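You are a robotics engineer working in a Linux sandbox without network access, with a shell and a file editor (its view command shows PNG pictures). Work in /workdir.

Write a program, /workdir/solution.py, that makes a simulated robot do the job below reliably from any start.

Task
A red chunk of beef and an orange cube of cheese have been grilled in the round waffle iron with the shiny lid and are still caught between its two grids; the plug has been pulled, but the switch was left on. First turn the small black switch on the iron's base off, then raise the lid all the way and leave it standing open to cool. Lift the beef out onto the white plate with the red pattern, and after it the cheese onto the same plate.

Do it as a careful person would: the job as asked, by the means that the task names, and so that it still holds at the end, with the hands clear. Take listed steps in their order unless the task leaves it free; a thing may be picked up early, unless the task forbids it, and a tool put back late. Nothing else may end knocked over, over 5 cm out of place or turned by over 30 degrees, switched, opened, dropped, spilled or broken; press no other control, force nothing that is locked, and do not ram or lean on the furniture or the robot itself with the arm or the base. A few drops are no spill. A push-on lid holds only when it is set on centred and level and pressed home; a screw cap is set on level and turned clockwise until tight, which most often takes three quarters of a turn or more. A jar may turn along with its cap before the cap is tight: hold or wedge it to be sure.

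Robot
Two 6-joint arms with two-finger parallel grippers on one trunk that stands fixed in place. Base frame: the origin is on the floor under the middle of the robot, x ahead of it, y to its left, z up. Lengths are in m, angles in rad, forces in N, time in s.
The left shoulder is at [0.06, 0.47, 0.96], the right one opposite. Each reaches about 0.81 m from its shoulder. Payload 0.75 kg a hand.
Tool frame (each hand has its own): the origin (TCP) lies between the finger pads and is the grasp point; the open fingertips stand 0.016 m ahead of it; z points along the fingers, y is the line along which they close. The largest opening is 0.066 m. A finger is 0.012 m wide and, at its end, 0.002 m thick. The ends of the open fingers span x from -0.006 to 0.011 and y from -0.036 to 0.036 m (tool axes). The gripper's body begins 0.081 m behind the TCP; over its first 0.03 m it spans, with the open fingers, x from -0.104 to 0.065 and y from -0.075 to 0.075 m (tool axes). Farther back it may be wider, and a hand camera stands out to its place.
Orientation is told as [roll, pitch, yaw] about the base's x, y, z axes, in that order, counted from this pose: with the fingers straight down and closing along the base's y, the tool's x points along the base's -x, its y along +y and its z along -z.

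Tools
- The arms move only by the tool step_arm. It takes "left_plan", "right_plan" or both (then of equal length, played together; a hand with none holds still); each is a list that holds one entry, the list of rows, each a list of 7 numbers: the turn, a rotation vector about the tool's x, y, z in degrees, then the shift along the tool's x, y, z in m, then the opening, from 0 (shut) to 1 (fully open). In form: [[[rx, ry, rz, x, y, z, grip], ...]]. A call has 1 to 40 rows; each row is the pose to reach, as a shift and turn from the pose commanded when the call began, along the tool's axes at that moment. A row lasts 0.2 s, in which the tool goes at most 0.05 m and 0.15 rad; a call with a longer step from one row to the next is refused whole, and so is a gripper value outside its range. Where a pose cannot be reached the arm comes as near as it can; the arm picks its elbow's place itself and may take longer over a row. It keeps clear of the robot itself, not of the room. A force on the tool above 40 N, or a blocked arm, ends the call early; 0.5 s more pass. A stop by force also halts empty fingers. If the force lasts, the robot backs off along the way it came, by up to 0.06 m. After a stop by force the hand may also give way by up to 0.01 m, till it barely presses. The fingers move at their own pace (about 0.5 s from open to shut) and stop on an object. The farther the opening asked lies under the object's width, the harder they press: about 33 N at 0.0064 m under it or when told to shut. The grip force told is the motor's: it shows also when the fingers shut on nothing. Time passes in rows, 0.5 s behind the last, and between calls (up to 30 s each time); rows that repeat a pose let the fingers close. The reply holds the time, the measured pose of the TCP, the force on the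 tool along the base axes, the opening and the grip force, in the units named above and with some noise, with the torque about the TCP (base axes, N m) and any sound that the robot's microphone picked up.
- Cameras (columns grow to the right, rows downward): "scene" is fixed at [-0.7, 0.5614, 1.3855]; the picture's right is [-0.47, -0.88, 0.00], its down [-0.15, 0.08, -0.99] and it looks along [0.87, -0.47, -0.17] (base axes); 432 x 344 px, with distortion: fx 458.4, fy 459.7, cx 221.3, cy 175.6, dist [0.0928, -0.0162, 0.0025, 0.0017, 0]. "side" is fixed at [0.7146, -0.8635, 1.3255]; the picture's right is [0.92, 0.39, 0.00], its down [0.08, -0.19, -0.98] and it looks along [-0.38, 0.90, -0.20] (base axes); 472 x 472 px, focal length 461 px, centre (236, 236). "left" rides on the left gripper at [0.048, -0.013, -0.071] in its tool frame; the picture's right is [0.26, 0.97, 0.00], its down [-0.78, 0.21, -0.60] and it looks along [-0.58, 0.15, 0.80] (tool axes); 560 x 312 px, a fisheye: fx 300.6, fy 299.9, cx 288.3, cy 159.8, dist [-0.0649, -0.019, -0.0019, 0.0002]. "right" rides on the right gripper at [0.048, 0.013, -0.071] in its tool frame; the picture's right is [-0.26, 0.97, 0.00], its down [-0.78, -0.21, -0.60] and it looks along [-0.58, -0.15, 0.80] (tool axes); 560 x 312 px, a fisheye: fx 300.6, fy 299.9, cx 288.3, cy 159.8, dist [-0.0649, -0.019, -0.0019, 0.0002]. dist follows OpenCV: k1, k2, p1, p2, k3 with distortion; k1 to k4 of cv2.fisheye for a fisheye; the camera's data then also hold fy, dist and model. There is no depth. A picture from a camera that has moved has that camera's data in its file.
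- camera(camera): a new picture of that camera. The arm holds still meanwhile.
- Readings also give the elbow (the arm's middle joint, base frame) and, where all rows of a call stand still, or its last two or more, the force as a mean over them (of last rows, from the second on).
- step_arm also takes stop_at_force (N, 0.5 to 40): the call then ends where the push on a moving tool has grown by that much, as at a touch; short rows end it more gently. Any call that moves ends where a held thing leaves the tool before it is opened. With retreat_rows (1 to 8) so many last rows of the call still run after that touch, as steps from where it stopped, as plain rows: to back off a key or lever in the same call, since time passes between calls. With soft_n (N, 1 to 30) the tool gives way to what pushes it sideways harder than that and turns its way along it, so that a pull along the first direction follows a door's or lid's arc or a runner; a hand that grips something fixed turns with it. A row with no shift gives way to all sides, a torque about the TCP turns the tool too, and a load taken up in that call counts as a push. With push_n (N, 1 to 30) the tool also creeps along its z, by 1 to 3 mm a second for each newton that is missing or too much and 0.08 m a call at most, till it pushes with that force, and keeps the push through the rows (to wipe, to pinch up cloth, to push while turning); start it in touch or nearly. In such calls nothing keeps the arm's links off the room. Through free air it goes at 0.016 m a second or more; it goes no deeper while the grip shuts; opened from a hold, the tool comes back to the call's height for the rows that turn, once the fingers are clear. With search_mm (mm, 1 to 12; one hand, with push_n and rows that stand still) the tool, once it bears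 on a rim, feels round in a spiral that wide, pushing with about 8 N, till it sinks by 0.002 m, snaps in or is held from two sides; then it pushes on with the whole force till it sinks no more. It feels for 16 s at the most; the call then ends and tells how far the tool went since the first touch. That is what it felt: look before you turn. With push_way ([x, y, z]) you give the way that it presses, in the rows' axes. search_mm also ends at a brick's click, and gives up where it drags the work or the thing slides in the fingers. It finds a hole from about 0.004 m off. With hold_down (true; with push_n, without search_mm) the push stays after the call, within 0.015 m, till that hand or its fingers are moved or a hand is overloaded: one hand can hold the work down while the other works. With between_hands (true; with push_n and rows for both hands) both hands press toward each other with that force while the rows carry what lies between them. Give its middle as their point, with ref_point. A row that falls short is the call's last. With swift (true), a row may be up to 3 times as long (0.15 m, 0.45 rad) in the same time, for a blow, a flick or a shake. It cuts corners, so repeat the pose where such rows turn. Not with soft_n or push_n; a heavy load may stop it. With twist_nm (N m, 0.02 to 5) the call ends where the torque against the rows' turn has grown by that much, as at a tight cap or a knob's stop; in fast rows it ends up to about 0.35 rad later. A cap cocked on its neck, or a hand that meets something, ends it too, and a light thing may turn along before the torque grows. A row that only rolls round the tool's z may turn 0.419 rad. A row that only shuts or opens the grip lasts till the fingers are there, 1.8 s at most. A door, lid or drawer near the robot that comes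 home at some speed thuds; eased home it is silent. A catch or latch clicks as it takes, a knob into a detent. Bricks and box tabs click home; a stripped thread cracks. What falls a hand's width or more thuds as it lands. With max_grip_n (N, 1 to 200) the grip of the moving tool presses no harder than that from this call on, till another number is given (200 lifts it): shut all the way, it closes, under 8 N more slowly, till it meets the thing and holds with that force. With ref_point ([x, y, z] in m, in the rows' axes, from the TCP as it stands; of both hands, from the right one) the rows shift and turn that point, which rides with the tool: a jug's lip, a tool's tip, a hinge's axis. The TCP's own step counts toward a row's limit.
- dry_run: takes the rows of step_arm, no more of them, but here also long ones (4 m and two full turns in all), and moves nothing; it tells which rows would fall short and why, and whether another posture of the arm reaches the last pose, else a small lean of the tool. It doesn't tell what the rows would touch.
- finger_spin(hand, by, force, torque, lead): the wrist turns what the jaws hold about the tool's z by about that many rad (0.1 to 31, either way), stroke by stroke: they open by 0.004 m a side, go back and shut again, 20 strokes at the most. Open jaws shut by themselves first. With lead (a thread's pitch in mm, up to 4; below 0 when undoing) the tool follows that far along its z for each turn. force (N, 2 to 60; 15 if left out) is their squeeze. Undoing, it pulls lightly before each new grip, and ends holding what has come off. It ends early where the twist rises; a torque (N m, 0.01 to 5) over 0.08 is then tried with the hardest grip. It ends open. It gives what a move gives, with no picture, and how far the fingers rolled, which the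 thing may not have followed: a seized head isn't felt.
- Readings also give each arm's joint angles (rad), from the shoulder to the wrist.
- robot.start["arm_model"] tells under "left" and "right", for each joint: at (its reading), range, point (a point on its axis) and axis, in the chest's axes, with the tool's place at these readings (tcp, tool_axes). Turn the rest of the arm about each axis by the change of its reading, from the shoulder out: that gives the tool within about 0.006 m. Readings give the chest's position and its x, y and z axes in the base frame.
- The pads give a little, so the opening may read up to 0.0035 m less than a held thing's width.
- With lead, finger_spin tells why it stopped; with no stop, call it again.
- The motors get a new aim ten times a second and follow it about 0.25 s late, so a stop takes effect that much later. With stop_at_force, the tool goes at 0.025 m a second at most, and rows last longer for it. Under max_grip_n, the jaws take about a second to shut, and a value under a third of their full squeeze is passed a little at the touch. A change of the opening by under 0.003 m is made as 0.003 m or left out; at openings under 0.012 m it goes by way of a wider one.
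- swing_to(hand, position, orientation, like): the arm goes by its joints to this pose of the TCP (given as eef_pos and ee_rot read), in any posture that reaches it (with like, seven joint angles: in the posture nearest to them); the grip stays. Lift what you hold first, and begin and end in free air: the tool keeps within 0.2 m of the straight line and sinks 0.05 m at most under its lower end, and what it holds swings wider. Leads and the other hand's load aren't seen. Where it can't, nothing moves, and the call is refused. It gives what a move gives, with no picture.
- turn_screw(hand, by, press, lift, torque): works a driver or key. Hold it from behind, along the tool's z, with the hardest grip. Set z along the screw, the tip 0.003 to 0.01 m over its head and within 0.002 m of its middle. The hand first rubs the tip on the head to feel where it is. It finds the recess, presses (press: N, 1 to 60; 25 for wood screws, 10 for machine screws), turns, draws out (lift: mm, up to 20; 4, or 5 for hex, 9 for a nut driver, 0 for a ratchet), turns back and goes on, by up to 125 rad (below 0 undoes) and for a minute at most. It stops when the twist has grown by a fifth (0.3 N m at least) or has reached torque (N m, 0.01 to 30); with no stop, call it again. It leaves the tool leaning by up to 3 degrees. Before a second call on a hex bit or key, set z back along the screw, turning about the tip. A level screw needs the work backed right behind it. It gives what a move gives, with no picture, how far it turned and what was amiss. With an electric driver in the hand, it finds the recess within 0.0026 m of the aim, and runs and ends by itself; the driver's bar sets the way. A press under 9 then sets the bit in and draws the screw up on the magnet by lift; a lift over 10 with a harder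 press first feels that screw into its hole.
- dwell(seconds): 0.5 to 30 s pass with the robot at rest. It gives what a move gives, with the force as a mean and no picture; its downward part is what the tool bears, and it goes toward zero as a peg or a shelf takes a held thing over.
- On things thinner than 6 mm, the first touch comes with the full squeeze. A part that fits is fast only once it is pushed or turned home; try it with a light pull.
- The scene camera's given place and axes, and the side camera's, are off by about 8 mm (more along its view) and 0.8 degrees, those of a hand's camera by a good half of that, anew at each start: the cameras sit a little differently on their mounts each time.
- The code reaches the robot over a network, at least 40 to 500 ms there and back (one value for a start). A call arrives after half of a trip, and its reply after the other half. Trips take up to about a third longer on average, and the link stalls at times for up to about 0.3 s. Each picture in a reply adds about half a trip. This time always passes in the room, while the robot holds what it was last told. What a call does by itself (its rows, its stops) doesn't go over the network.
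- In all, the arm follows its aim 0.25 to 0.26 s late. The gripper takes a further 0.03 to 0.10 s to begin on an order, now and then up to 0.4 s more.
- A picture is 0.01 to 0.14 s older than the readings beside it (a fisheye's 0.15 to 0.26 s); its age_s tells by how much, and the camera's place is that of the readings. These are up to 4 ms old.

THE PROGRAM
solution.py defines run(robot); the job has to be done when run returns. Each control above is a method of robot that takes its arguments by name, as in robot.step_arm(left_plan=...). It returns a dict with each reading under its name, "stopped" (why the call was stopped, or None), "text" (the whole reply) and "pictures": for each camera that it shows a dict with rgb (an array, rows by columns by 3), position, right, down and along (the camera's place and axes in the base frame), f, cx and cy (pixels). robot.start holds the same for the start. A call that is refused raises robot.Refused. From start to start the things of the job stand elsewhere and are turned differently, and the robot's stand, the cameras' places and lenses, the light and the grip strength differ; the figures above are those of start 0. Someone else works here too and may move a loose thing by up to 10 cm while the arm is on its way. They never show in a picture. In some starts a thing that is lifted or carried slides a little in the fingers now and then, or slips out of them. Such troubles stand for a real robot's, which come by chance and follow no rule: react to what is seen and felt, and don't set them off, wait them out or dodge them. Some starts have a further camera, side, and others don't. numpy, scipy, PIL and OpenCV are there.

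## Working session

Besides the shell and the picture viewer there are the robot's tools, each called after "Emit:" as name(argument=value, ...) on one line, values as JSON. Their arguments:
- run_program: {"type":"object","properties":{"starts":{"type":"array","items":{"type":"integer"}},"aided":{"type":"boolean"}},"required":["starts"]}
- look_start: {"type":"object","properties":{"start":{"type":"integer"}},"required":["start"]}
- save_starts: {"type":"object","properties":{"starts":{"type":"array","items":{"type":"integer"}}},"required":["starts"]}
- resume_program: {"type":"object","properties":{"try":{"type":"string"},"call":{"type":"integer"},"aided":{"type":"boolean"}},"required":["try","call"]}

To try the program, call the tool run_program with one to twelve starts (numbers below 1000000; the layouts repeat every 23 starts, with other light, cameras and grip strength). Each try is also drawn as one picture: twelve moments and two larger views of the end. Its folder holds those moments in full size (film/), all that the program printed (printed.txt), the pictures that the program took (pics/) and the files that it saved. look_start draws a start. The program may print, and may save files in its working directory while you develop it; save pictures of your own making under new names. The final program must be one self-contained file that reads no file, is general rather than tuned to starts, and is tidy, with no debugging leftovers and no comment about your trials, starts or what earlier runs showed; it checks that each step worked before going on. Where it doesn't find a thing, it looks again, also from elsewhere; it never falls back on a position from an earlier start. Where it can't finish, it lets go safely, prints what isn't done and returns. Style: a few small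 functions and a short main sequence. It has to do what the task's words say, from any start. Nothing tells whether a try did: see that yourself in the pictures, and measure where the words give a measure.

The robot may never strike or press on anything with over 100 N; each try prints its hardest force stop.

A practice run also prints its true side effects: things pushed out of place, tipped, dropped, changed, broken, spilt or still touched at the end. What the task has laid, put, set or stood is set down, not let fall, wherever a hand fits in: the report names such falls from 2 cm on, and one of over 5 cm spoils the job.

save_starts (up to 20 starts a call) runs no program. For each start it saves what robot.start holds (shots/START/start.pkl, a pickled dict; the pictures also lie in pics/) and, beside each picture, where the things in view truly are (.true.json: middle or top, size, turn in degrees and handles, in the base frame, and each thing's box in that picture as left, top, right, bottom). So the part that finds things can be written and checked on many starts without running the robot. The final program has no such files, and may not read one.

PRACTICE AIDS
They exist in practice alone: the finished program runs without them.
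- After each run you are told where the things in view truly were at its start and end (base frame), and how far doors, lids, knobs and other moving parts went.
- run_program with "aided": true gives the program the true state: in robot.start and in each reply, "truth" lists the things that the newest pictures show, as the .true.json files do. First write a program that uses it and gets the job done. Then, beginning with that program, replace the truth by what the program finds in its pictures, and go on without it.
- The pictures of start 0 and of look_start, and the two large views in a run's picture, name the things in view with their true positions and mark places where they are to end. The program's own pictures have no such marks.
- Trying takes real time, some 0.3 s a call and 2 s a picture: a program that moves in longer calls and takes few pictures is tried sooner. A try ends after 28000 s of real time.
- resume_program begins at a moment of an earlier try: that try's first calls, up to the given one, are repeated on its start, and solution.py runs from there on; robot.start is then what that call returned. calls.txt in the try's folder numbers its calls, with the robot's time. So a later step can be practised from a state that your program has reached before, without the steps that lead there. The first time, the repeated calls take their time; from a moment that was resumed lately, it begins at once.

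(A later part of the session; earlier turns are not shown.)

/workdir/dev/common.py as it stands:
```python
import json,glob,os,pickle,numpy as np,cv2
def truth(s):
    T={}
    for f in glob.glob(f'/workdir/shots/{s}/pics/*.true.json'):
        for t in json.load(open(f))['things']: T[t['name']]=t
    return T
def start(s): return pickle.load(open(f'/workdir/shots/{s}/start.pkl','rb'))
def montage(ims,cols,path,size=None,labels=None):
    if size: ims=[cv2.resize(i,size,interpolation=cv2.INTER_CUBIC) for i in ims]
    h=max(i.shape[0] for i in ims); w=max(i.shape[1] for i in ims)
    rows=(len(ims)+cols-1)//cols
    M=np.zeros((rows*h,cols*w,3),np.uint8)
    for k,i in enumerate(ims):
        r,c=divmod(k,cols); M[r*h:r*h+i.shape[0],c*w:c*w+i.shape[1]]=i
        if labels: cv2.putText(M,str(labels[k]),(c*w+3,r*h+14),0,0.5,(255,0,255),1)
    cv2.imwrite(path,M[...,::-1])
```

View /workdir/dev/m1.png

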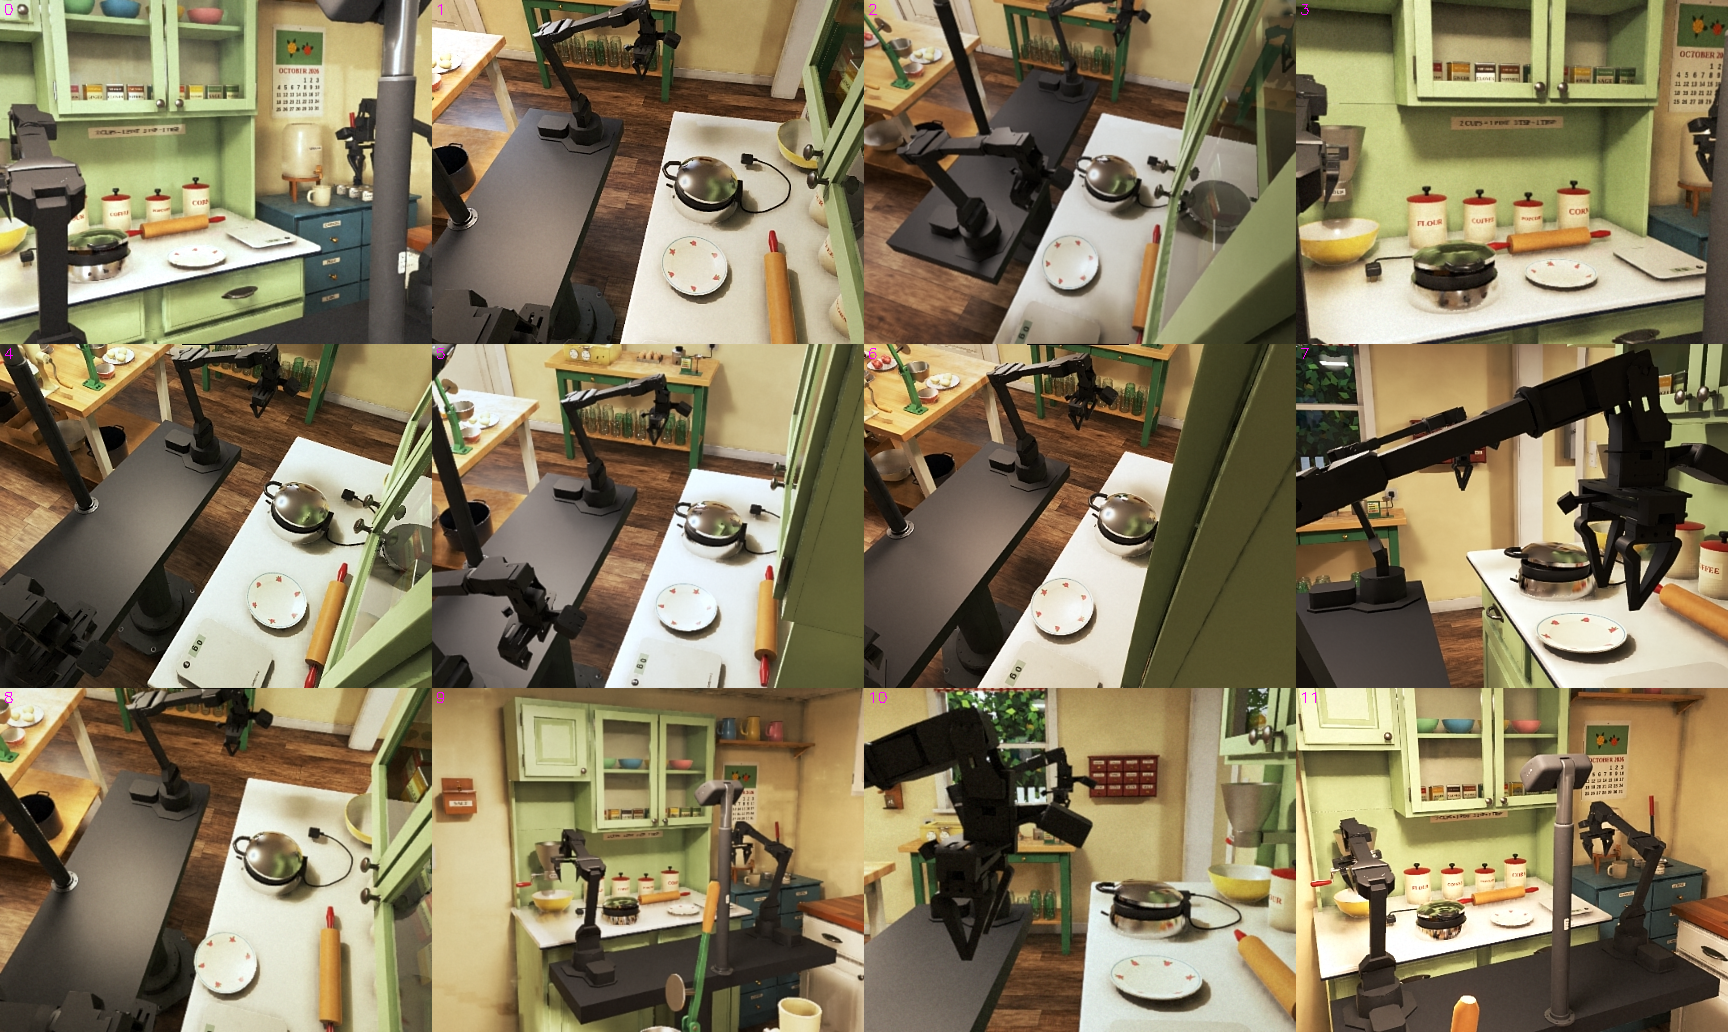

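View /workdir/dev/m3.png

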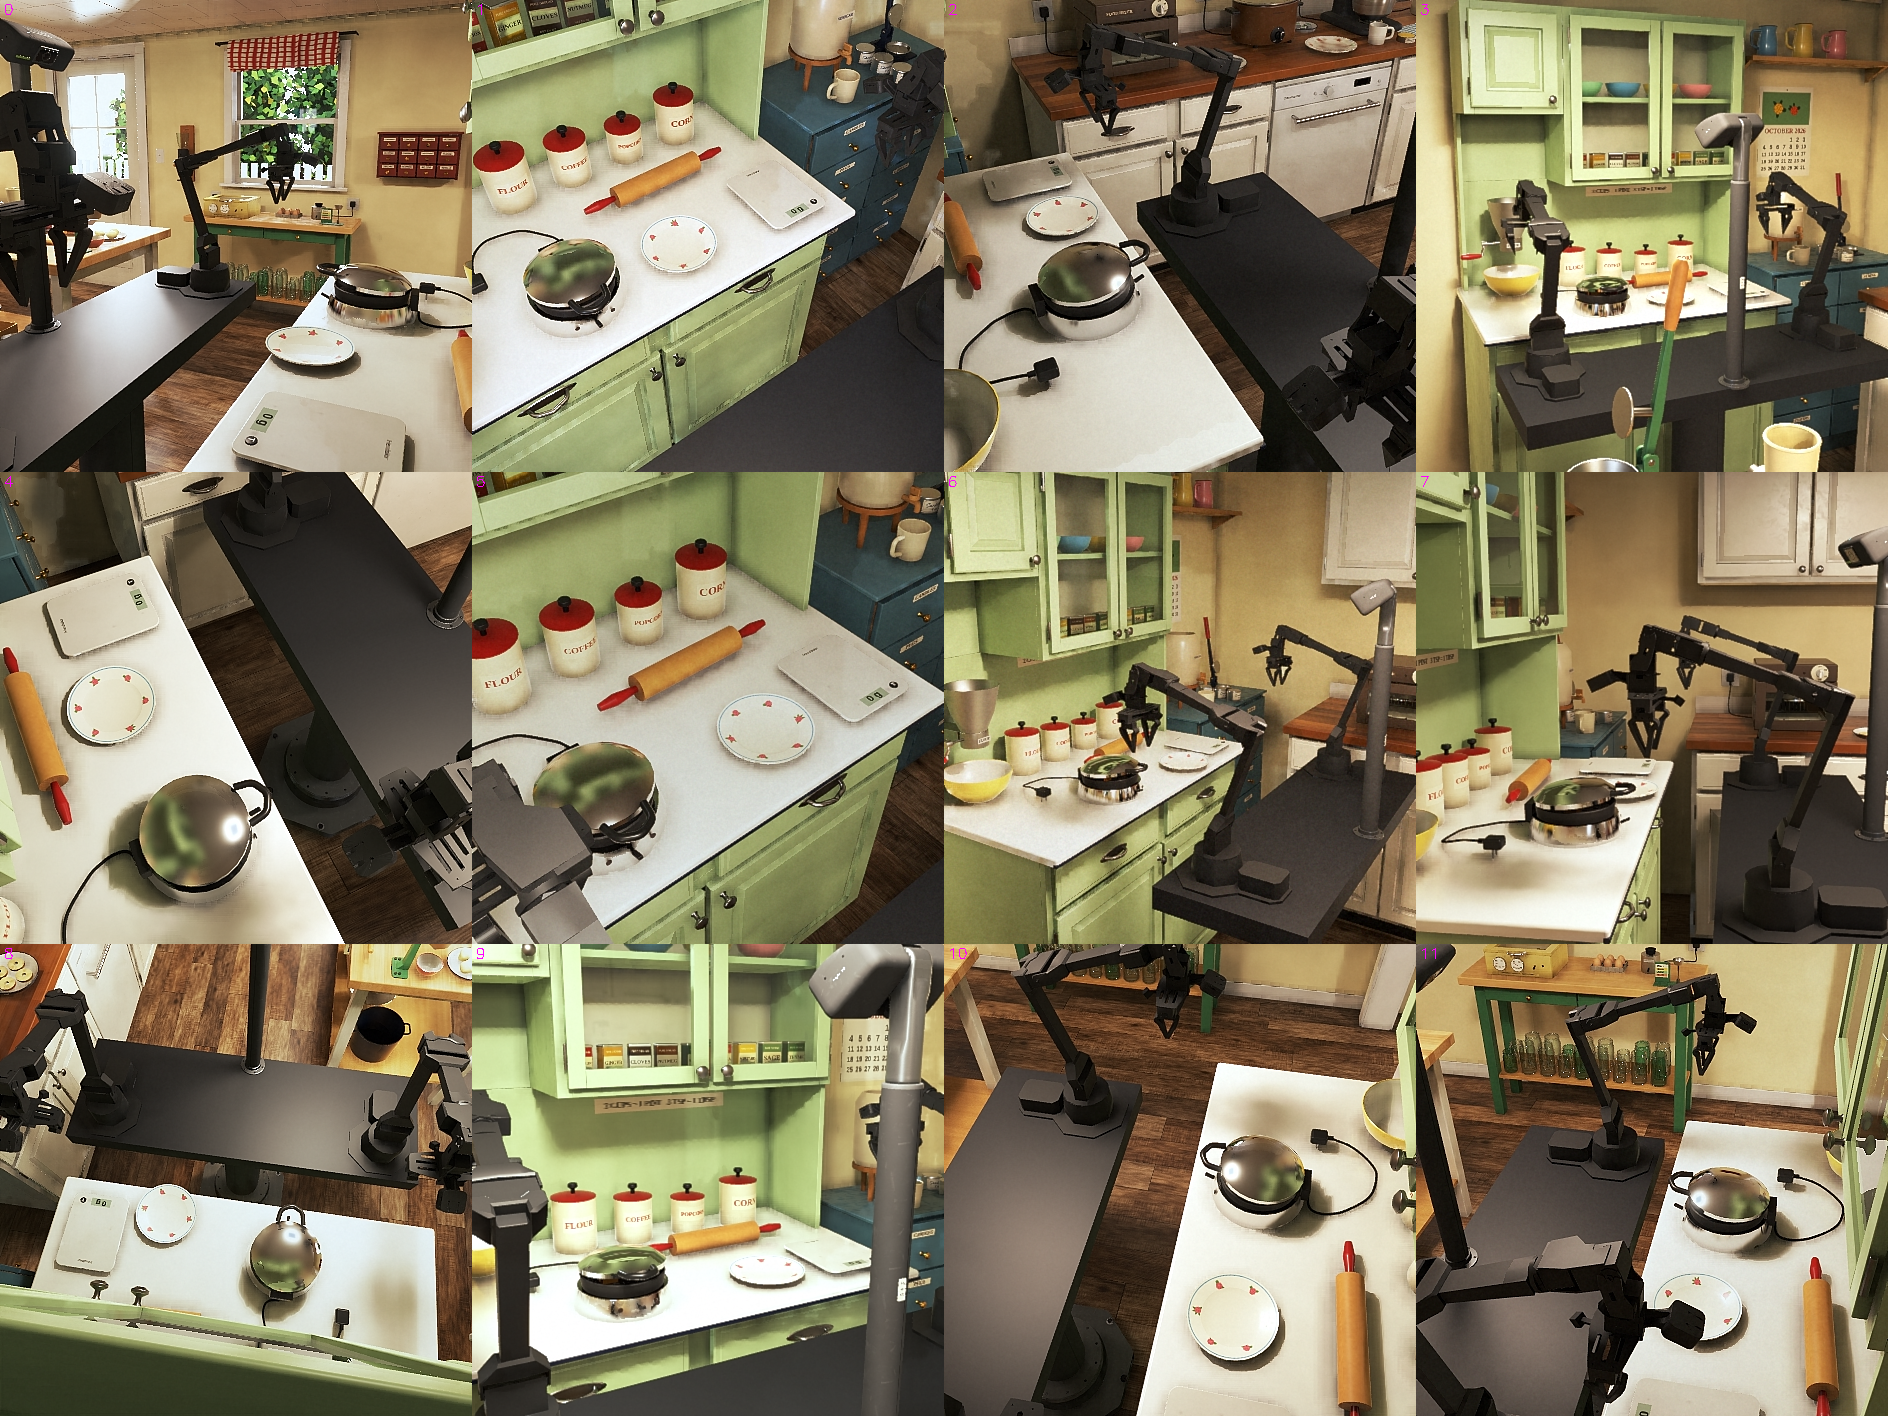

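```bash
cd /workdir/dev; cat >> common.py <<'E'
def project(p,P):
    P=np.atleast_2d(np.array(P,float))-p['position']
    R=np.array([p['right'],p['down'],p['along']]); c=P@R.T
    f=p['f']; fy=p.get('fy',f); d=p.get('dist')
    if p.get('model')=='fisheye':
        r=np.hypot(c[:,0],c[:,1]); th=np.arctan2(r,c[:,2]); td=th*(1+d[0]*th**2+d[1]*th**4+d[2]*th**6+d[3]*th**8)
        x=c[:,0]/np.maximum(r,1e-9)*td; y=c[:,1]/np.maximum(r,1e-9)*td
    else:
        x=c[:,0]/c[:,2]; y=c[:,1]/c[:,2]
        if d is not None:
            r2=x*x+y*y; k=1+d[0]*r2+d[1]*r2**2+d[4]*r2**3
            x,y=x*k+2*d[2]*x*y+d[3]*(r2+2*x*x), y*k+d[2]*(r2+2*y*y)+2*d[3]*x*y
    return np.c_[f*x+p['cx'],fy*y+p['cy']]
def crop(im,uv,r,k):
    M=np.float32([[k,0,-k*(uv[0]-r)],[0,k,-k*(uv[1]-r)]])
    return cv2.warpAffine(im,M,(int(2*r*k),int(2*r*k)),flags=cv2.INTER_CUBIC)
E
python3 -c "
from common import *
ims=[]
for s,c in [(1,'side'),(4,'side'),(5,'side'),(7,'side'),(10,'scene'),(7,'scene'),(9,'side'),(0,'side'),(19,'side'),(14,'side'),(2,'side'),(10,'side')]:
    p=start(s)['pictures'][c]; w=np.array(truth(s)['waffle iron lid']['centre'])+[-0.02,0,-0.04]
    uv=project(p,w)[0]; d=np.linalg.norm(w-p['position']); r=0.16*p['f']/d
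    ims.append(crop(p['rgb'],uv,r,220/r))
montage(ims,4,'m1.png')
"
```

```text
(no output)
```

View /workdir/dev/m1.png

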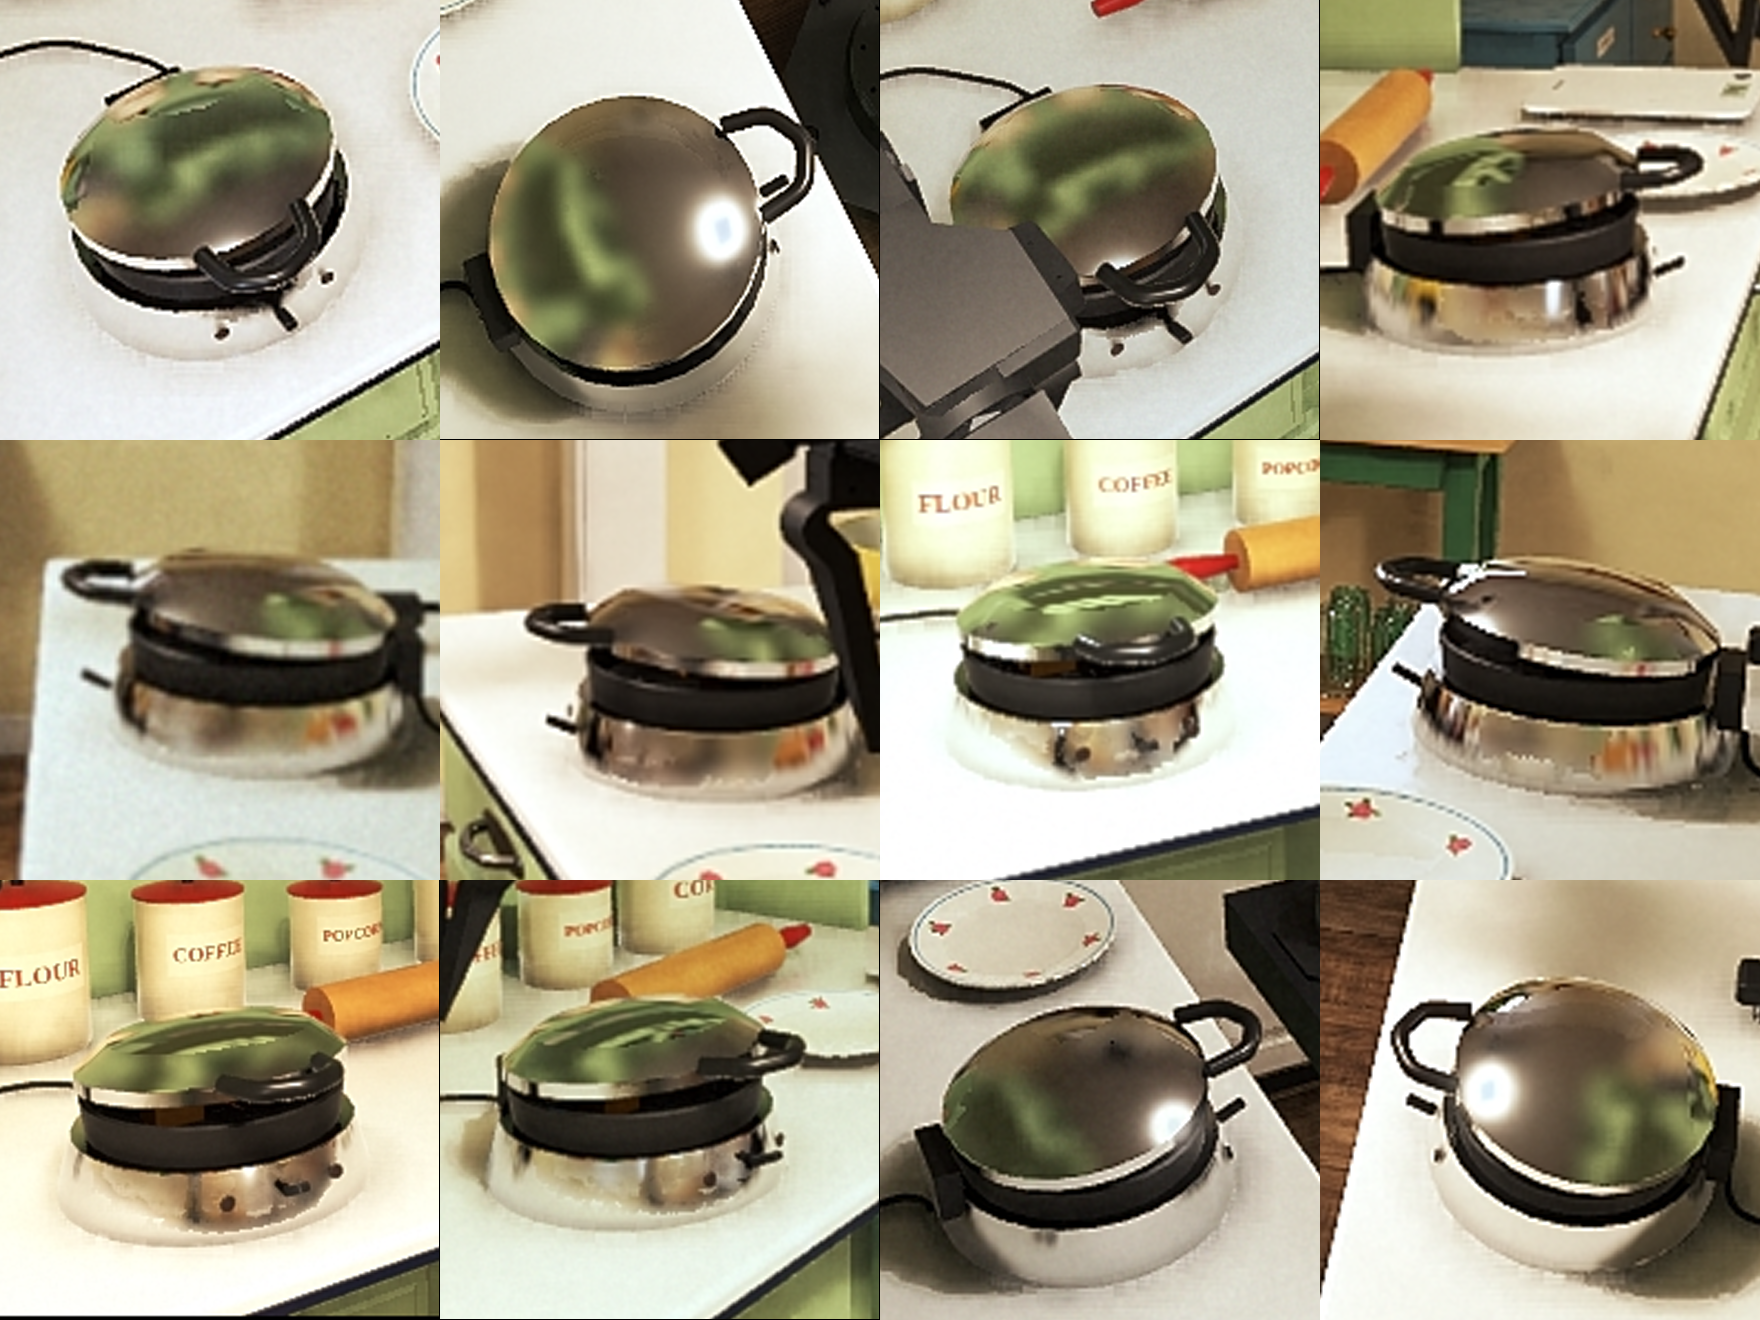

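```bash
cd /workdir/dev; cat > lib0.py <<'E'
import pickle, numpy as np, cv2
from scipy.spatial.transform import Rotation as Rot
R0=np.diag([-1.,1,-1])
def rot_of(rpy): return Rot.from_euler('xyz',rpy).as_matrix()@R0
def rpy_of(R): return Rot.from_matrix(R@R0).as_euler('xyz')
def aim(yaw,dip,roll=0):
    """tool pointing along heading yaw, dip below horizontal (deg), camera underneath at roll 0"""
    return Rot.from_euler('yz',[dip-90,yaw],degrees=True).as_matrix()@R0@Rot.from_euler('z',roll,degrees=True).as_matrix()
class Kin:
    def __init__(s,start,side):
        m=start['arm_model'][side]; s.idx=[0,1,3,4,5,6]
        s.at=np.array(m['at'])[s.idx]; s.ax=np.array(m['axis'])[s.idx]; s.ax/=np.linalg.norm(s.ax,axis=1)[:,None]
        s.pt=np.array(m['point'])[s.idx]+start['chest position']; s.rng=np.array(m['range'])[s.idx]
        s.tcp=np.array(m['tcp'])+start['chest position']; s.R=Rot.from_matrix(np.array(m['tool_axes']).T).as_matrix()
    def fk(s,q,jac=False):
        R=np.eye(3); t=np.zeros(3); A=[];P=[]
        for a,p,d in zip(s.ax,s.pt,q-s.at):
            A.append(R@a); P.append(R@p+t)
            Q=cv2.Rodrigues(a*d)[0]; t=t+R@(p-Q@p); R=R@Q
        x=R@s.tcp+t
        if not jac: return x,R@s.R
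        A=np.array(A);P=np.array(P)
        return x,R@s.R,np.vstack([np.cross(A,x-P).T,A.T]),P
    def ik(s,p,R,q):
        q=np.array(q,float)
        for i in range(100):
            x,Q,J,_=s.fk(q,True); e=np.r_[p-x,0.2*Rot.from_matrix(R@Q.T).as_rotvec()]; J[3:]*=0.2
            if np.linalg.norm(e)<2e-4: break
            d=J.T@np.linalg.solve(J@J.T+1e-4*np.eye(6),e); d*=min(1,0.3/np.abs(d).max())
            q=np.clip(q+d,s.rng[:,0]+.03,s.rng[:,1]-.03)
        return q,np.linalg.norm(e)
LOG=[]
class Arm:
    def __init__(s,robot,side):
        s.robot=robot; s.side=side; s.r=robot.start; s.grip=min(1,s.r[side+'_width']/0.066)
        s.kin=Kin(pickle.load(open('/workdir/shots/0/start.pkl','rb')) if 'arm_model' not in robot.start else robot.start,side)
    p=property(lambda s:np.array(s.r[s.side+'_eef_pos']))
    R=property(lambda s:rot_of(s.r[s.side+'_ee_rot']))
    q=property(lambda s:np.array(s.r[s.side+'_joint angles'])[s.kin.idx])
    F=property(lambda s:np.array(s.r[s.side+'_force']))
    def note(s,tag,r):
        LOG.append((tag,r)); 
        if s.side+'_eef_pos' in r: s.r=r
        print(tag,s.p.round(4),np.degrees(s.r[s.side+'_ee_rot']).round(1),'F',s.F,'w',s.r[s.side+'_width'],'q',s.q.round(2),r.get('stopped'),list(r.get('pictures',{})))
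        return r
    def swing(s,p,R,seed=None):
        q,e=s.kin.ik(np.array(p),R,s.q if seed is None else seed)
        return s.note('swing',s.robot.swing_to(hand=s.side,position=list(map(float,p)),orientation=list(map(float,rpy_of(R))),like=list(map(float,np.insert(q,2,0)))))
    def path(s,poses,step=0.04,turn=0.13,tag='path',**kw):
        p0,Ra=s.p,s.R; rows=[]; pp,RR=p0,Ra
        for p,R in poses:
            p=np.array(p); w=Rot.from_matrix(RR.T@R).as_rotvec()
            n=int(max(1,np.ceil(np.linalg.norm(p-pp)/step),np.ceil(np.linalg.norm(w)/turn)))
            for k in range(1,n+1):
                Q=RR@Rot.from_rotvec(w*k/n).as_matrix(); x=pp+(p-pp)*k/n
                rows.append([*map(float,Rot.from_matrix(Ra.T@Q).as_rotvec(degrees=True)),*map(float,Ra.T@(x-p0)),s.grip])
            pp,RR=p,R
        return s.note(tag,s.robot.step_arm(**{s.side+'_plan':[rows]},**kw))
    def go(s,p,R=None,**kw): return s.path([(p,s.R if R is None else R)],**kw)
    def setgrip(s,g,**kw):
        s.grip=g; return s.note('grip',s.robot.step_arm(**{s.side+'_plan':[[[0,0,0,0,0,0,g]]]},**kw))
    def look(s,cam=None): return s.note('look',s.robot.camera(camera=cam or s.side))
def lookpose(side,cam,target,roll=0):
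    """tool pose which puts the hand camera at cam looking to target"""
    sg=1 if side=='left' else -1
    c=np.array([0.048,-0.013*sg,-0.071]); al=np.array([-0.577,0.153*sg,0.802]); al/=np.linalg.norm(al)
    d=np.array(target)-cam; d/=np.linalg.norm(d)
    yaw=np.degrees(np.arctan2(d[1],d[0])); dip=np.degrees(np.arcsin(-d[2]))
    R=aim(yaw,dip+35*np.cos(np.radians(roll)),roll)
    R=Rot.align_vectors([d],[R@al])[0].as_matrix()@R
    return np.array(cam)-R@c,R
def save(): pickle.dump(LOG,open('log.pkl','wb'))
def things(r): return {t['name']:t for t in r.get('truth',[])}
E
cat > e1.py <<'E'
def run(robot):
    print(robot.start.keys()); print(robot.start['truth'] if len(str(robot.start['truth']))<300 else str(robot.start['truth'])[:300])
    C=np.array([0.55,0.18,0.96]); a=Arm(robot,'left')
    try:
        for cam,tg,roll in [([.30,.30,1.25],C,0),([.33,.22,1.17],C,0),([.33,.18,1.08],C+[-.05,0,0],0),([.30,.18,1.02],C+[-.1,0,0],0),([.42,.37,1.1],C+[-.05,0,0],0),([.42,.35,1.02],C+[-.1,0,0],0),([.36,.25,1.2],C,0),
              ([.45,.2,1.25],C,180),([.42,.18,1.17],C+[-.09,0,0],180),([.50,.18,1.22],C+[-.02,0,0],180)]:
            p,R=lookpose('left',np.array(cam),tg,roll); print('want',p.round(4),np.degrees(rpy_of(R)).round(1))
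            try: r=a.swing(p,R)
            except robot.Refused as e: print(e); continue
            r=a.look()
        print(r['text']); r=a.go(a.p+[-.03,0,0.03]); print(r['text']); print(r.keys())
    finally: save()
E
cat lib0.py e1.py > ../solution.py
```

```text
(no output)
```

Emit:
run_program(starts=[1], aided=true)

```text
start 1: the program ran to its end; ended at 17 s after 21 calls; force stops 0; side effects: waffle lid was not taken as far as it goes; picture: runs/003_start1/film.png
truly, at the start (base frame, m): waffle iron switch middle [0.436, 0.18, 0.93], turned to 50.0 degrees (shut 0.0, open 50.0); waffle iron lid middle [0.547, 0.18, 0.996], turned to 5.4 degrees (shut 0.0, open 100.0); cake plate middle [0.542, -0.079, 0.912], turned 156.0 degrees; kitchen scale tare button middle [0.464, -0.435, 0.919], slid to -0.0 (shut 0.0, open 0.002); kitchen scale middle [0.55, -0.38, 0.909], turned -90.0 degrees; waffle iron middle [0.552, 0.18, 0.936], turned -90.0 degrees
truly, at the end (base frame, m): waffle iron switch middle [0.436, 0.18, 0.93], turned to 50.0 degrees (shut 0.0, open 50.0); waffle iron lid middle [0.547, 0.18, 0.996], turned to 5.4 degrees (shut 0.0, open 100.0); cake plate middle [0.542, -0.079, 0.912], turned 156.0 degrees; waffle iron middle [0.552, 0.18, 0.936], turned -90.0 degrees; kitchen scale tare button middle [0.464, -0.435, 0.919], slid to -0.0 (shut 0.0, open 0.002); waffle iron plug middle [0.68, 0.35, 0.921], turned 90.0 degrees; waffle iron cord middle [0.759, 0.235, 0.911]; kitchen scale middle [0.55, -0.38, 0.909], turned -90.0 degrees; baking left drawer middle [0.598, 0.329, 0.772], slid to 0.0 (shut 0.0, open 0.345); cinnamon tin middle [0.809, 0.18, 1.391], turned -85.0 degrees; ginger tin middle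 [0.808, 0.106, 1.391], turned -76.0 degrees; cloves tin middle [0.806, 0.032, 1.391], turned -102.0 degrees
truly, parts that move: waffle iron switch turns from 0 (shut) to 50 (open) degrees: 50 at the start, 50 to 50 on the way, 50 at the end; waffle iron lid turns from 0 (shut) to 100 (open) degrees: 5.4 at the start, 5.4 to 5.4 on the way, 5.4 at the end; kitchen scale tare button slides from 0 (shut) to 2 (open) mm: -0 at the start, -0 to -0 on the way, -0 at the end; baking left drawer slides from 0 (shut) to 345 (open) mm: 0 at the start, 0 to 0 on the way, 0 at the end
 0.2311 1.1322] [ -6.8  -4.7 -25.3]
swing [0.4107 0.2321 1.1264] [ -6.9  -3.8 -25.3] F [-14.8   9.8 -12.2] w 0.0659 q [0.54 0.2  1.09 0.12 1.77 0.12] None []
look [0.4107 0.2321 1.1264] [ -6.9  -3.8 -25.3] F [-14.8   9.8 -12.2] w 0.0659 q [0.54 0.2  1.09 0.12 1.77 0.12] None ['left']
want [0.4806 0.1942 1.1691] [-14.4  54.5 159.9]
swing [0.4855 0.1906 1.1499] [-15.   52.3 159.9] F [ 11.4 -12.1   5.3] w 0.0659 q [ 0.81  0.08  1.45 -0.74  0.99 -2.34] None []
look [0.4855 0.1906 1.1499] [-15.   52.3 159.9] F [ 11.4 -12.1   5.3] w 0.0659 q [ 0.81  0.08  1.45 -0.74  0.99 -2.34] None ['left']
want [0.4387 0.1803 1.0854] [-12.5  46.  172.7]
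swing [0.4395 0.1794 1.0838] [-12.   45.9 172.7] F [ 1.5 -0.1  5.8] w 0.0659 q [ 0.93  0.12  1.56 -0.79  1.15 -2.03] None []
look [0.4395 0.1794 1.0838] [-12.   45.9 172.7] F [ 1.5 -0.1  5.8] w 0.0659 q [ 0.93  0.12  1.56 -0.79  1.15 -2.03] None ['left']
want [0.5124 0.1803 1.1342] [-11.8  41.8 173.2]
swing [0.5114 0.1796 1.1267] [-12.7  41.3 172.5] F [-14.   13.5 -10.5] w 0.0659 q [ 0.78  0.33  1.08 -0.62  1.31 -2.37] None []
look [0.5114 0.1796 1.1267] [-12.7  41.3 172.5] F [-14.   13.5 -10.5] w 0.0659 q [ 0.78  0.33  1.08 -0.62  1.31 -2.37] None ['left']
taken
path [0.4876 0.1762 1.1377] [-13.8  39.5 171.9] F [ 1.3  0.7 -8.4] w 0.0659 q [ 0.83  0.3   1.07 -0.62  1.4  -2.38] None []
clock: 17.1
left_eef_pos: [0.4876, 0.1762, 1.1377]
left_ee_rot: [-0.241, 0.689, 3.0]
left_force: [1.3, 0.7, -8.4]
left_moment: [-0.27, -0.09, -0.19]
left_width: 0.0659
left_gripper_force: 0.2
left_joint angles: [0.826, 0.302, 0.0, 1.072, -0.625, 1.395, -2.379]
left_elbow: [0.159, 0.3631, 1.229]
right_eef_pos: [0.3001, -0.4706, 1.1588]
right_ee_rot: [0.0, 0.007, -0.003]
right_force: [-0.1, 1.1, -1.1]
right_moment: [-0.05, -0.12, -0.03]
right_width: 0.0659
right_gripper_force: 0.1
right_joint angles: [-0.002, -0.335, 0.0, 1.583, 0.0, 1.902, 0.002]
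right_elbow: [0.017, -0.4701, 1.263]
left joints allow a turn about the tool's z of: [0.524, -5.411]
chest position: [0.0, -0.0, 0.96]
chest axes: [[1.0, 0.0, 0.0], [0.0, 1.0, 0.0], [0.0, 0.0, 1.0]]
dict_keys(['stopped', 'text', 'clock', 'left_eef_pos', 'left_ee_rot', 'left_force', 'left_moment', 'left_width', 'left_gripper_force', 'left_joint angles', 'left_elbow', 'right_eef_pos', 'right_ee_rot', 'right_force', 'right_moment', 'right_width', 'right_gripper_force', 'right_joint angles', 'right_elbow', "left joints allow a turn about the tool's z of", 'chest position', 'chest axes', 'truth', 'pictures'])
```

```bash
cd /workdir; ls runs/003_start1 runs/003_start1/pics; head -30 runs/003_start1/printed.txt | cut -c1-200; cd dev; python3 -c "
from common import *
L=pickle.load(open('../runs/003_start1/log.pkl','rb'))
ims=[r['pictures']['left']['rgb'][::-1,::-1] for t,r in L if t=='look']
montage(ims,3,'m1.png',labels=range(20))
"
```

```text
runs/003_start1:
calls.txt
film
film.png
log.pkl
pics
printed.txt
solution.py

runs/003_start1/pics:
000_left.json
000_left.png
000_right.json
000_right.png
000_scene.json
000_scene.png
000_side.json
000_side.png
002_left.json
002_left.png
004_left.json
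004_left.png
006_left.json
006_left.png
009_left.json
009_left.png
011_left.json
011_left.png
013_left.json
013_left.png
016_left.json
016_left.png
018_left.json
018_left.png
020_left.json
020_left.png
023_left.json
023_left.png
dict_keys(['stopped', 'text', 'clock', 'left_eef_pos', 'left_ee_rot', 'left_force', 'left_moment', 'left_width', 'left_gripper_force', 'left_joint angles', 'left_elbow', 'right_eef_pos', 'right_ee_rot
[{'name': 'waffle iron switch', 'centre': [0.436, 0.18, 0.93], 'handles': [[0.431, 0.18, 0.933]], 'moves': 'turns', 'axis': [0.0, 1.0, 0.0], 'pivot': [0.447, 0.18, 0.925], 'now': 50.0, 'shut_open': [0
want [0.3522 0.2746 1.1856] [ -6.5  -8.3 -30.8]
swing [0.3518 0.2774 1.181 ] [ -6.1  -7.2 -30.5] F [-12.    6.5 -11.6] w 0.0659 q [ 0.52 -0.04  1.22  0.11  1.84  0.02] None []
look [0.3518 0.2774 1.181 ] [ -6.1  -7.2 -30.5] F [-12.    6.5 -11.6] w 0.0659 q [ 0.52 -0.04  1.22  0.11  1.84  0.02] None ['left']
want [0.3904 0.2087 1.1089] [ -6.2 -11.3 -15.5]
swing [0.3906 0.2102 1.1088] [ -6.2 -10.9 -15.8] F [ 2.4 -1.4  6.5] w 0.0659 q [0.65 0.07 1.33 0.03 1.52 0.36] None []
look [0.3906 0.2102 1.1088] [ -6.2 -10.9 -15.8] F [ 2.4 -1.4  6.5] w 0.0659 q [0.65 0.07 1.33 0.03 1.52 0.36] None ['left']
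want [0.3993 0.1797 1.028 ] [ -5.4 -19.3  -5.4]
swing [0.3995 0.1807 1.0274] [ -5.2 -18.5  -5.4] F [ 2.4 -0.2  6.2] w 0.0659 q [ 0.76  0.09  1.6  -0.14  1.14  0.69] None []
look [0.3995 0.1807 1.0274] [ -5.2 -18.5  -5.4] F [ 2.4 -0.2  6.2] w 0.0659 q [ 0.76  0.09  1.6  -0.14  1.14  0.69] None ['left']
want [0.3795 0.1797 0.9855] [ -3.9 -32.6  -6. ]
swing [0.38   0.1801 0.9711] [ -2.5 -30.9  -6.2] F [ 10.8 -11.7   0.4] w 0.0659 q [ 0.89  0.04  1.93 -0.48  0.8   1.04] None []
look [0.38   0.1801 0.9711] [ -2.5 -30.9  -6.2] F [ 10.8 -11.7   0.4] w 0.0659 q [ 0.89  0.04  1.93 -0.48  0.8   1.04] None ['left']
want [0.447  0.3051 1.0493] [ -5.3 -20.3 -72.6]
swing [0.4447 0.3056 1.0428] [ -5.8 -19.6 -72.1] F [-15.5   2.5  -7.6] w 0.0659 q [ 0.24  0.12  1.52  0.35  1.42 -1.07] None []
look [0.4447 0.3056 1.0428] [ -5.8 -19.6 -72.1] F [-15.5   2.5  -7.6] w 0.0659 q [ 0.24  0.12  1.52  0.35  1.42 -1.07] None ['left']
want [0.4338 0.2702 0.9892] [ -3.6 -35.3 -86.2]
swing [0.4336 0.2703 0.988 ] [ -3.7 -34.8 -86.6] F [ 2.3 -0.7  5.6] w 0.0659 q [ 0.22  0.15  1.74  0.65  1.21 -1.54] None []
look [0.4336 0.2703 0.988 ] [ -3.7 -34.8 -86.6] F [ 2.3 -0.7  5.6] w 0.0659 q [ 0.22  0.15  1.74  0.65  1.21 -1.54] None ['left']
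want [0.4105 0.2311 1.1322] [ -6.8  -4.7 -25.3]
swing [0.4107 0.2321 1.1264] [ -6.9  -3.8 -25.3] F [-14.8   9.8 -12.2] w 0.0659 q [0.54 0.2  1.09 0.12 1.77 0.12] None []
look [0.4107 0.2321 1.1264] [ -6.9  -3.8 -25.3] F [-14.8   9.8 -12.2] w 0.0659 q [0.54 0.2  1.09 0.12 1.77 0.12] None ['left']
want [0.4806 0.1942 1.1691] [-14.4  54.5 159.9]
swing [0.4855 0.1906 1.1499] [-15.   52.3 159.9] F [ 11.4 -12.1   5.3] w 0.0659 q [ 0.81  0.08  1.45 -0.74  0.99 -2.34] None []
look [0.4855 0.1906 1.1499] [-15.   52.3 159.9] F [ 11.4 -12.1   5.3] w 0.0659 q [ 0.81  0.08  1.45 -0.74  0.99 -2.34] None ['left']
want [0.4387 0.1803 1.0854] [-12.5  46.  172.7]
swing [0.4395 0.1794 1.0838] [-12.   45.9 172.7] F [ 1.5 -0.1  5.8] w 0.0659 q [ 0.93  0.12  1.56 -0.79  1.15 -2.03] None []
look [0.4395 0.1794 1.0838] [-12.   45.9 172.7] F [ 1.5 -0.1  5.8] w 0.0659 q [ 0.93  0.12  1.56 -0.79  1.15 -2.03] None ['left']
want [0.5124 0.1803 1.1342] [-11.8  41.8 173.2]
```

View /workdir/dev/m1.png

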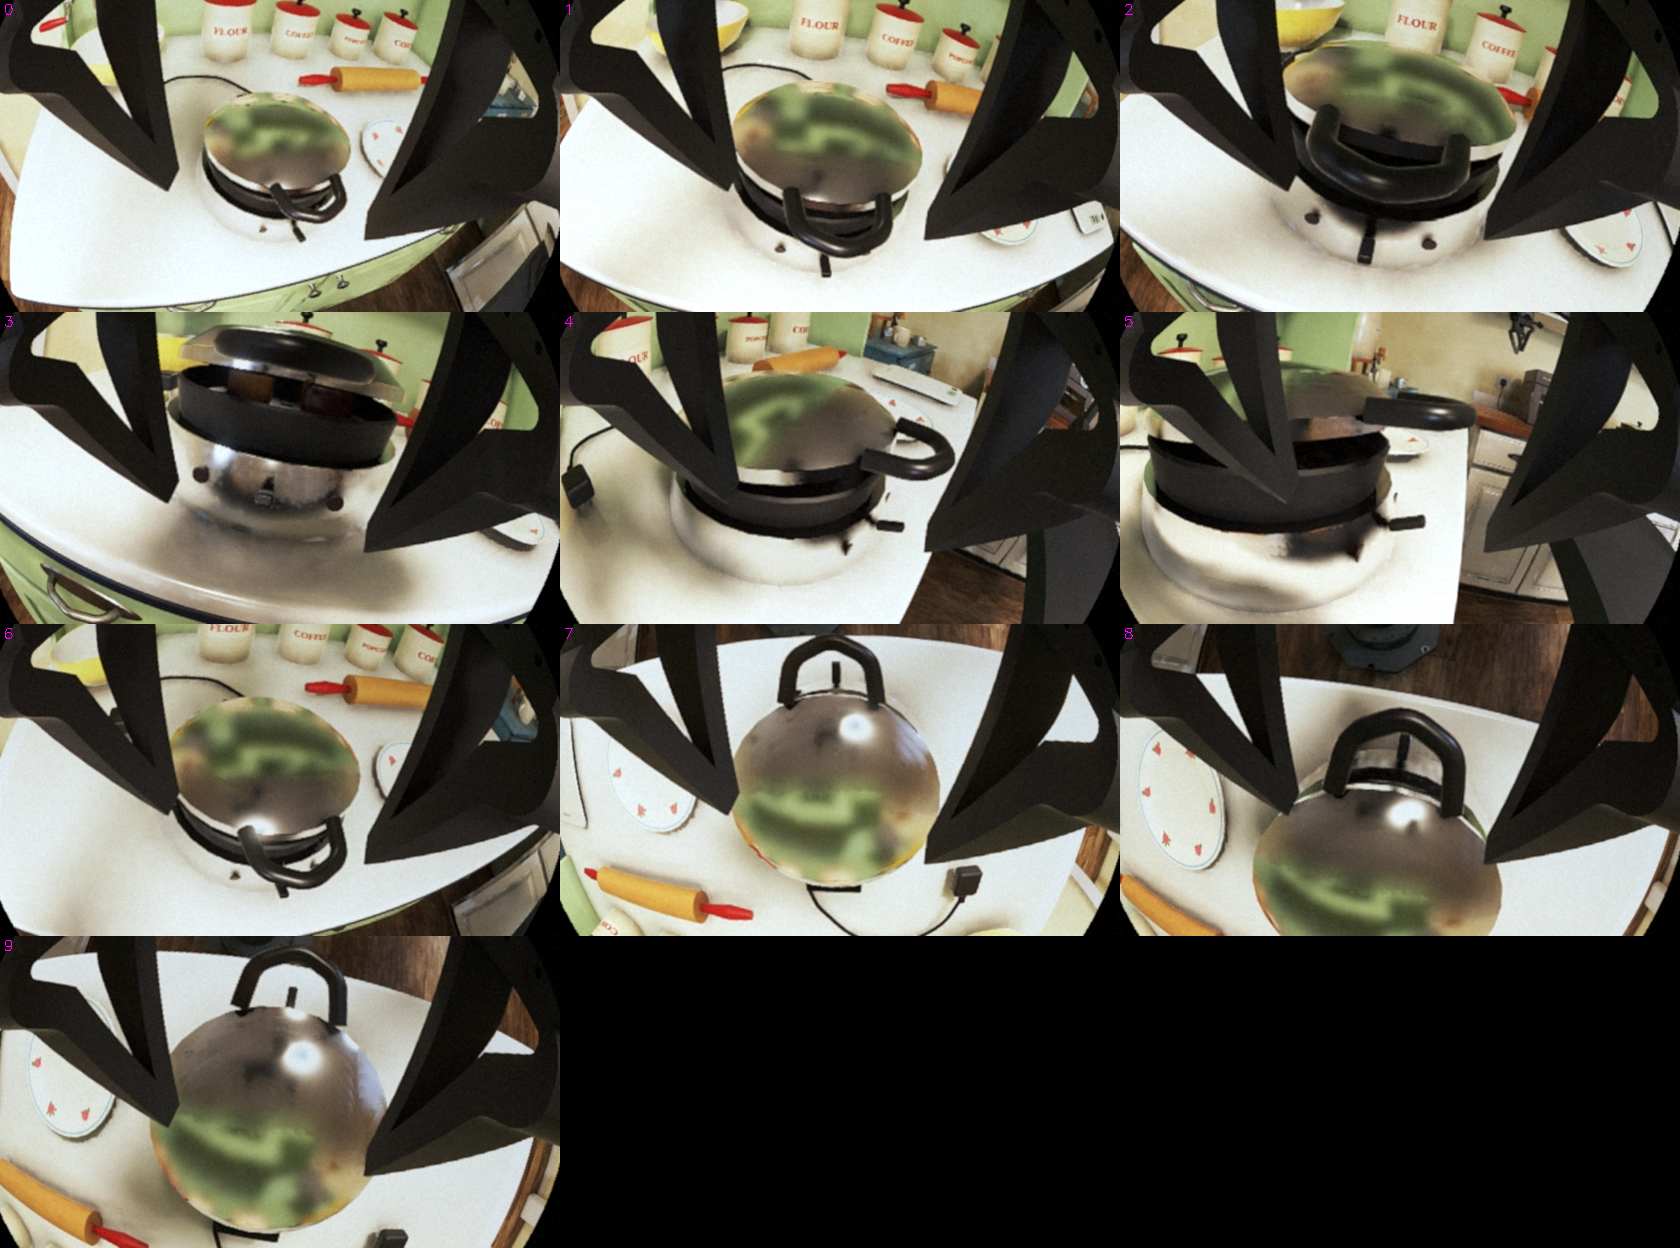

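```bash
cd /workdir/dev; cat > ov1.py <<'E'
from common import *
from scipy.spatial.transform import Rotation as Rot
L=[r for t,r in pickle.load(open('../runs/003_start1/log.pkl','rb')) if t=='look']
C=np.array([0.55,0.18,0.9]); H=np.array([0.102,0,0.077])
def circ(r,z): a=np.linspace(0,2*np.pi,80); return np.c_[r*np.cos(a),r*np.sin(a),z+0*a]
def lid(P): return (P-H)@Rot.from_euler('y',5.4,degrees=True).as_matrix().T+H
curves=[circ(.108,0),circ(.1,.045),circ(.092,.072),lid(circ(.095,.077)),lid(np.array([[-.088,.035,.083],[-.117,.035,.083],[-.133,0,.083],[-.117,-.035,.083],[-.088,-.035,.083]])),np.array([[-.103,0,.025],[-.123,0,.0343]])]
ims=[]
for i in [1,2,3,4,7,9]:
    p=L[i]['pictures']['left']; k=2
    im=cv2.resize(p['rgb'],None,fx=k,fy=k,interpolation=cv2.INTER_CUBIC)
    for c in curves: cv2.polylines(im,[np.int32((project(p,c+C)+.5)*k*16)],False,(255,0,0),1,cv2.LINE_AA,4)
    ims.append(im[::-1,::-1][:,250:900].copy())
    print([(t['name'],t.get('box')) for t in L[i]['truth'] if 'waffle' in t['name']])
montage(ims,3,'m1.png')
E
python3 ov1.py
```

```text
[('waffle iron switch', None), ('waffle iron lid', None), ('waffle iron', None), ('waffle iron plug', None), ('waffle iron cord', None)]
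[('waffle iron switch', None), ('waffle iron lid', None), ('waffle iron', None), ('waffle iron plug', None), ('waffle iron cord', None)]
[('waffle iron switch', None), ('waffle iron lid', None), ('waffle iron', None), ('waffle iron plug', None), ('waffle iron cord', None)]
[('waffle iron switch', None), ('waffle iron lid', None), ('waffle iron', None), ('waffle iron plug', None), ('waffle iron cord', None)]
[('waffle iron switch', None), ('waffle iron lid', None), ('waffle iron', None), ('waffle iron plug', None), ('waffle iron cord', None)]
[('waffle iron switch', None), ('waffle iron lid', None), ('waffle iron', None), ('waffle iron plug', None), ('waffle iron cord', None)]
```

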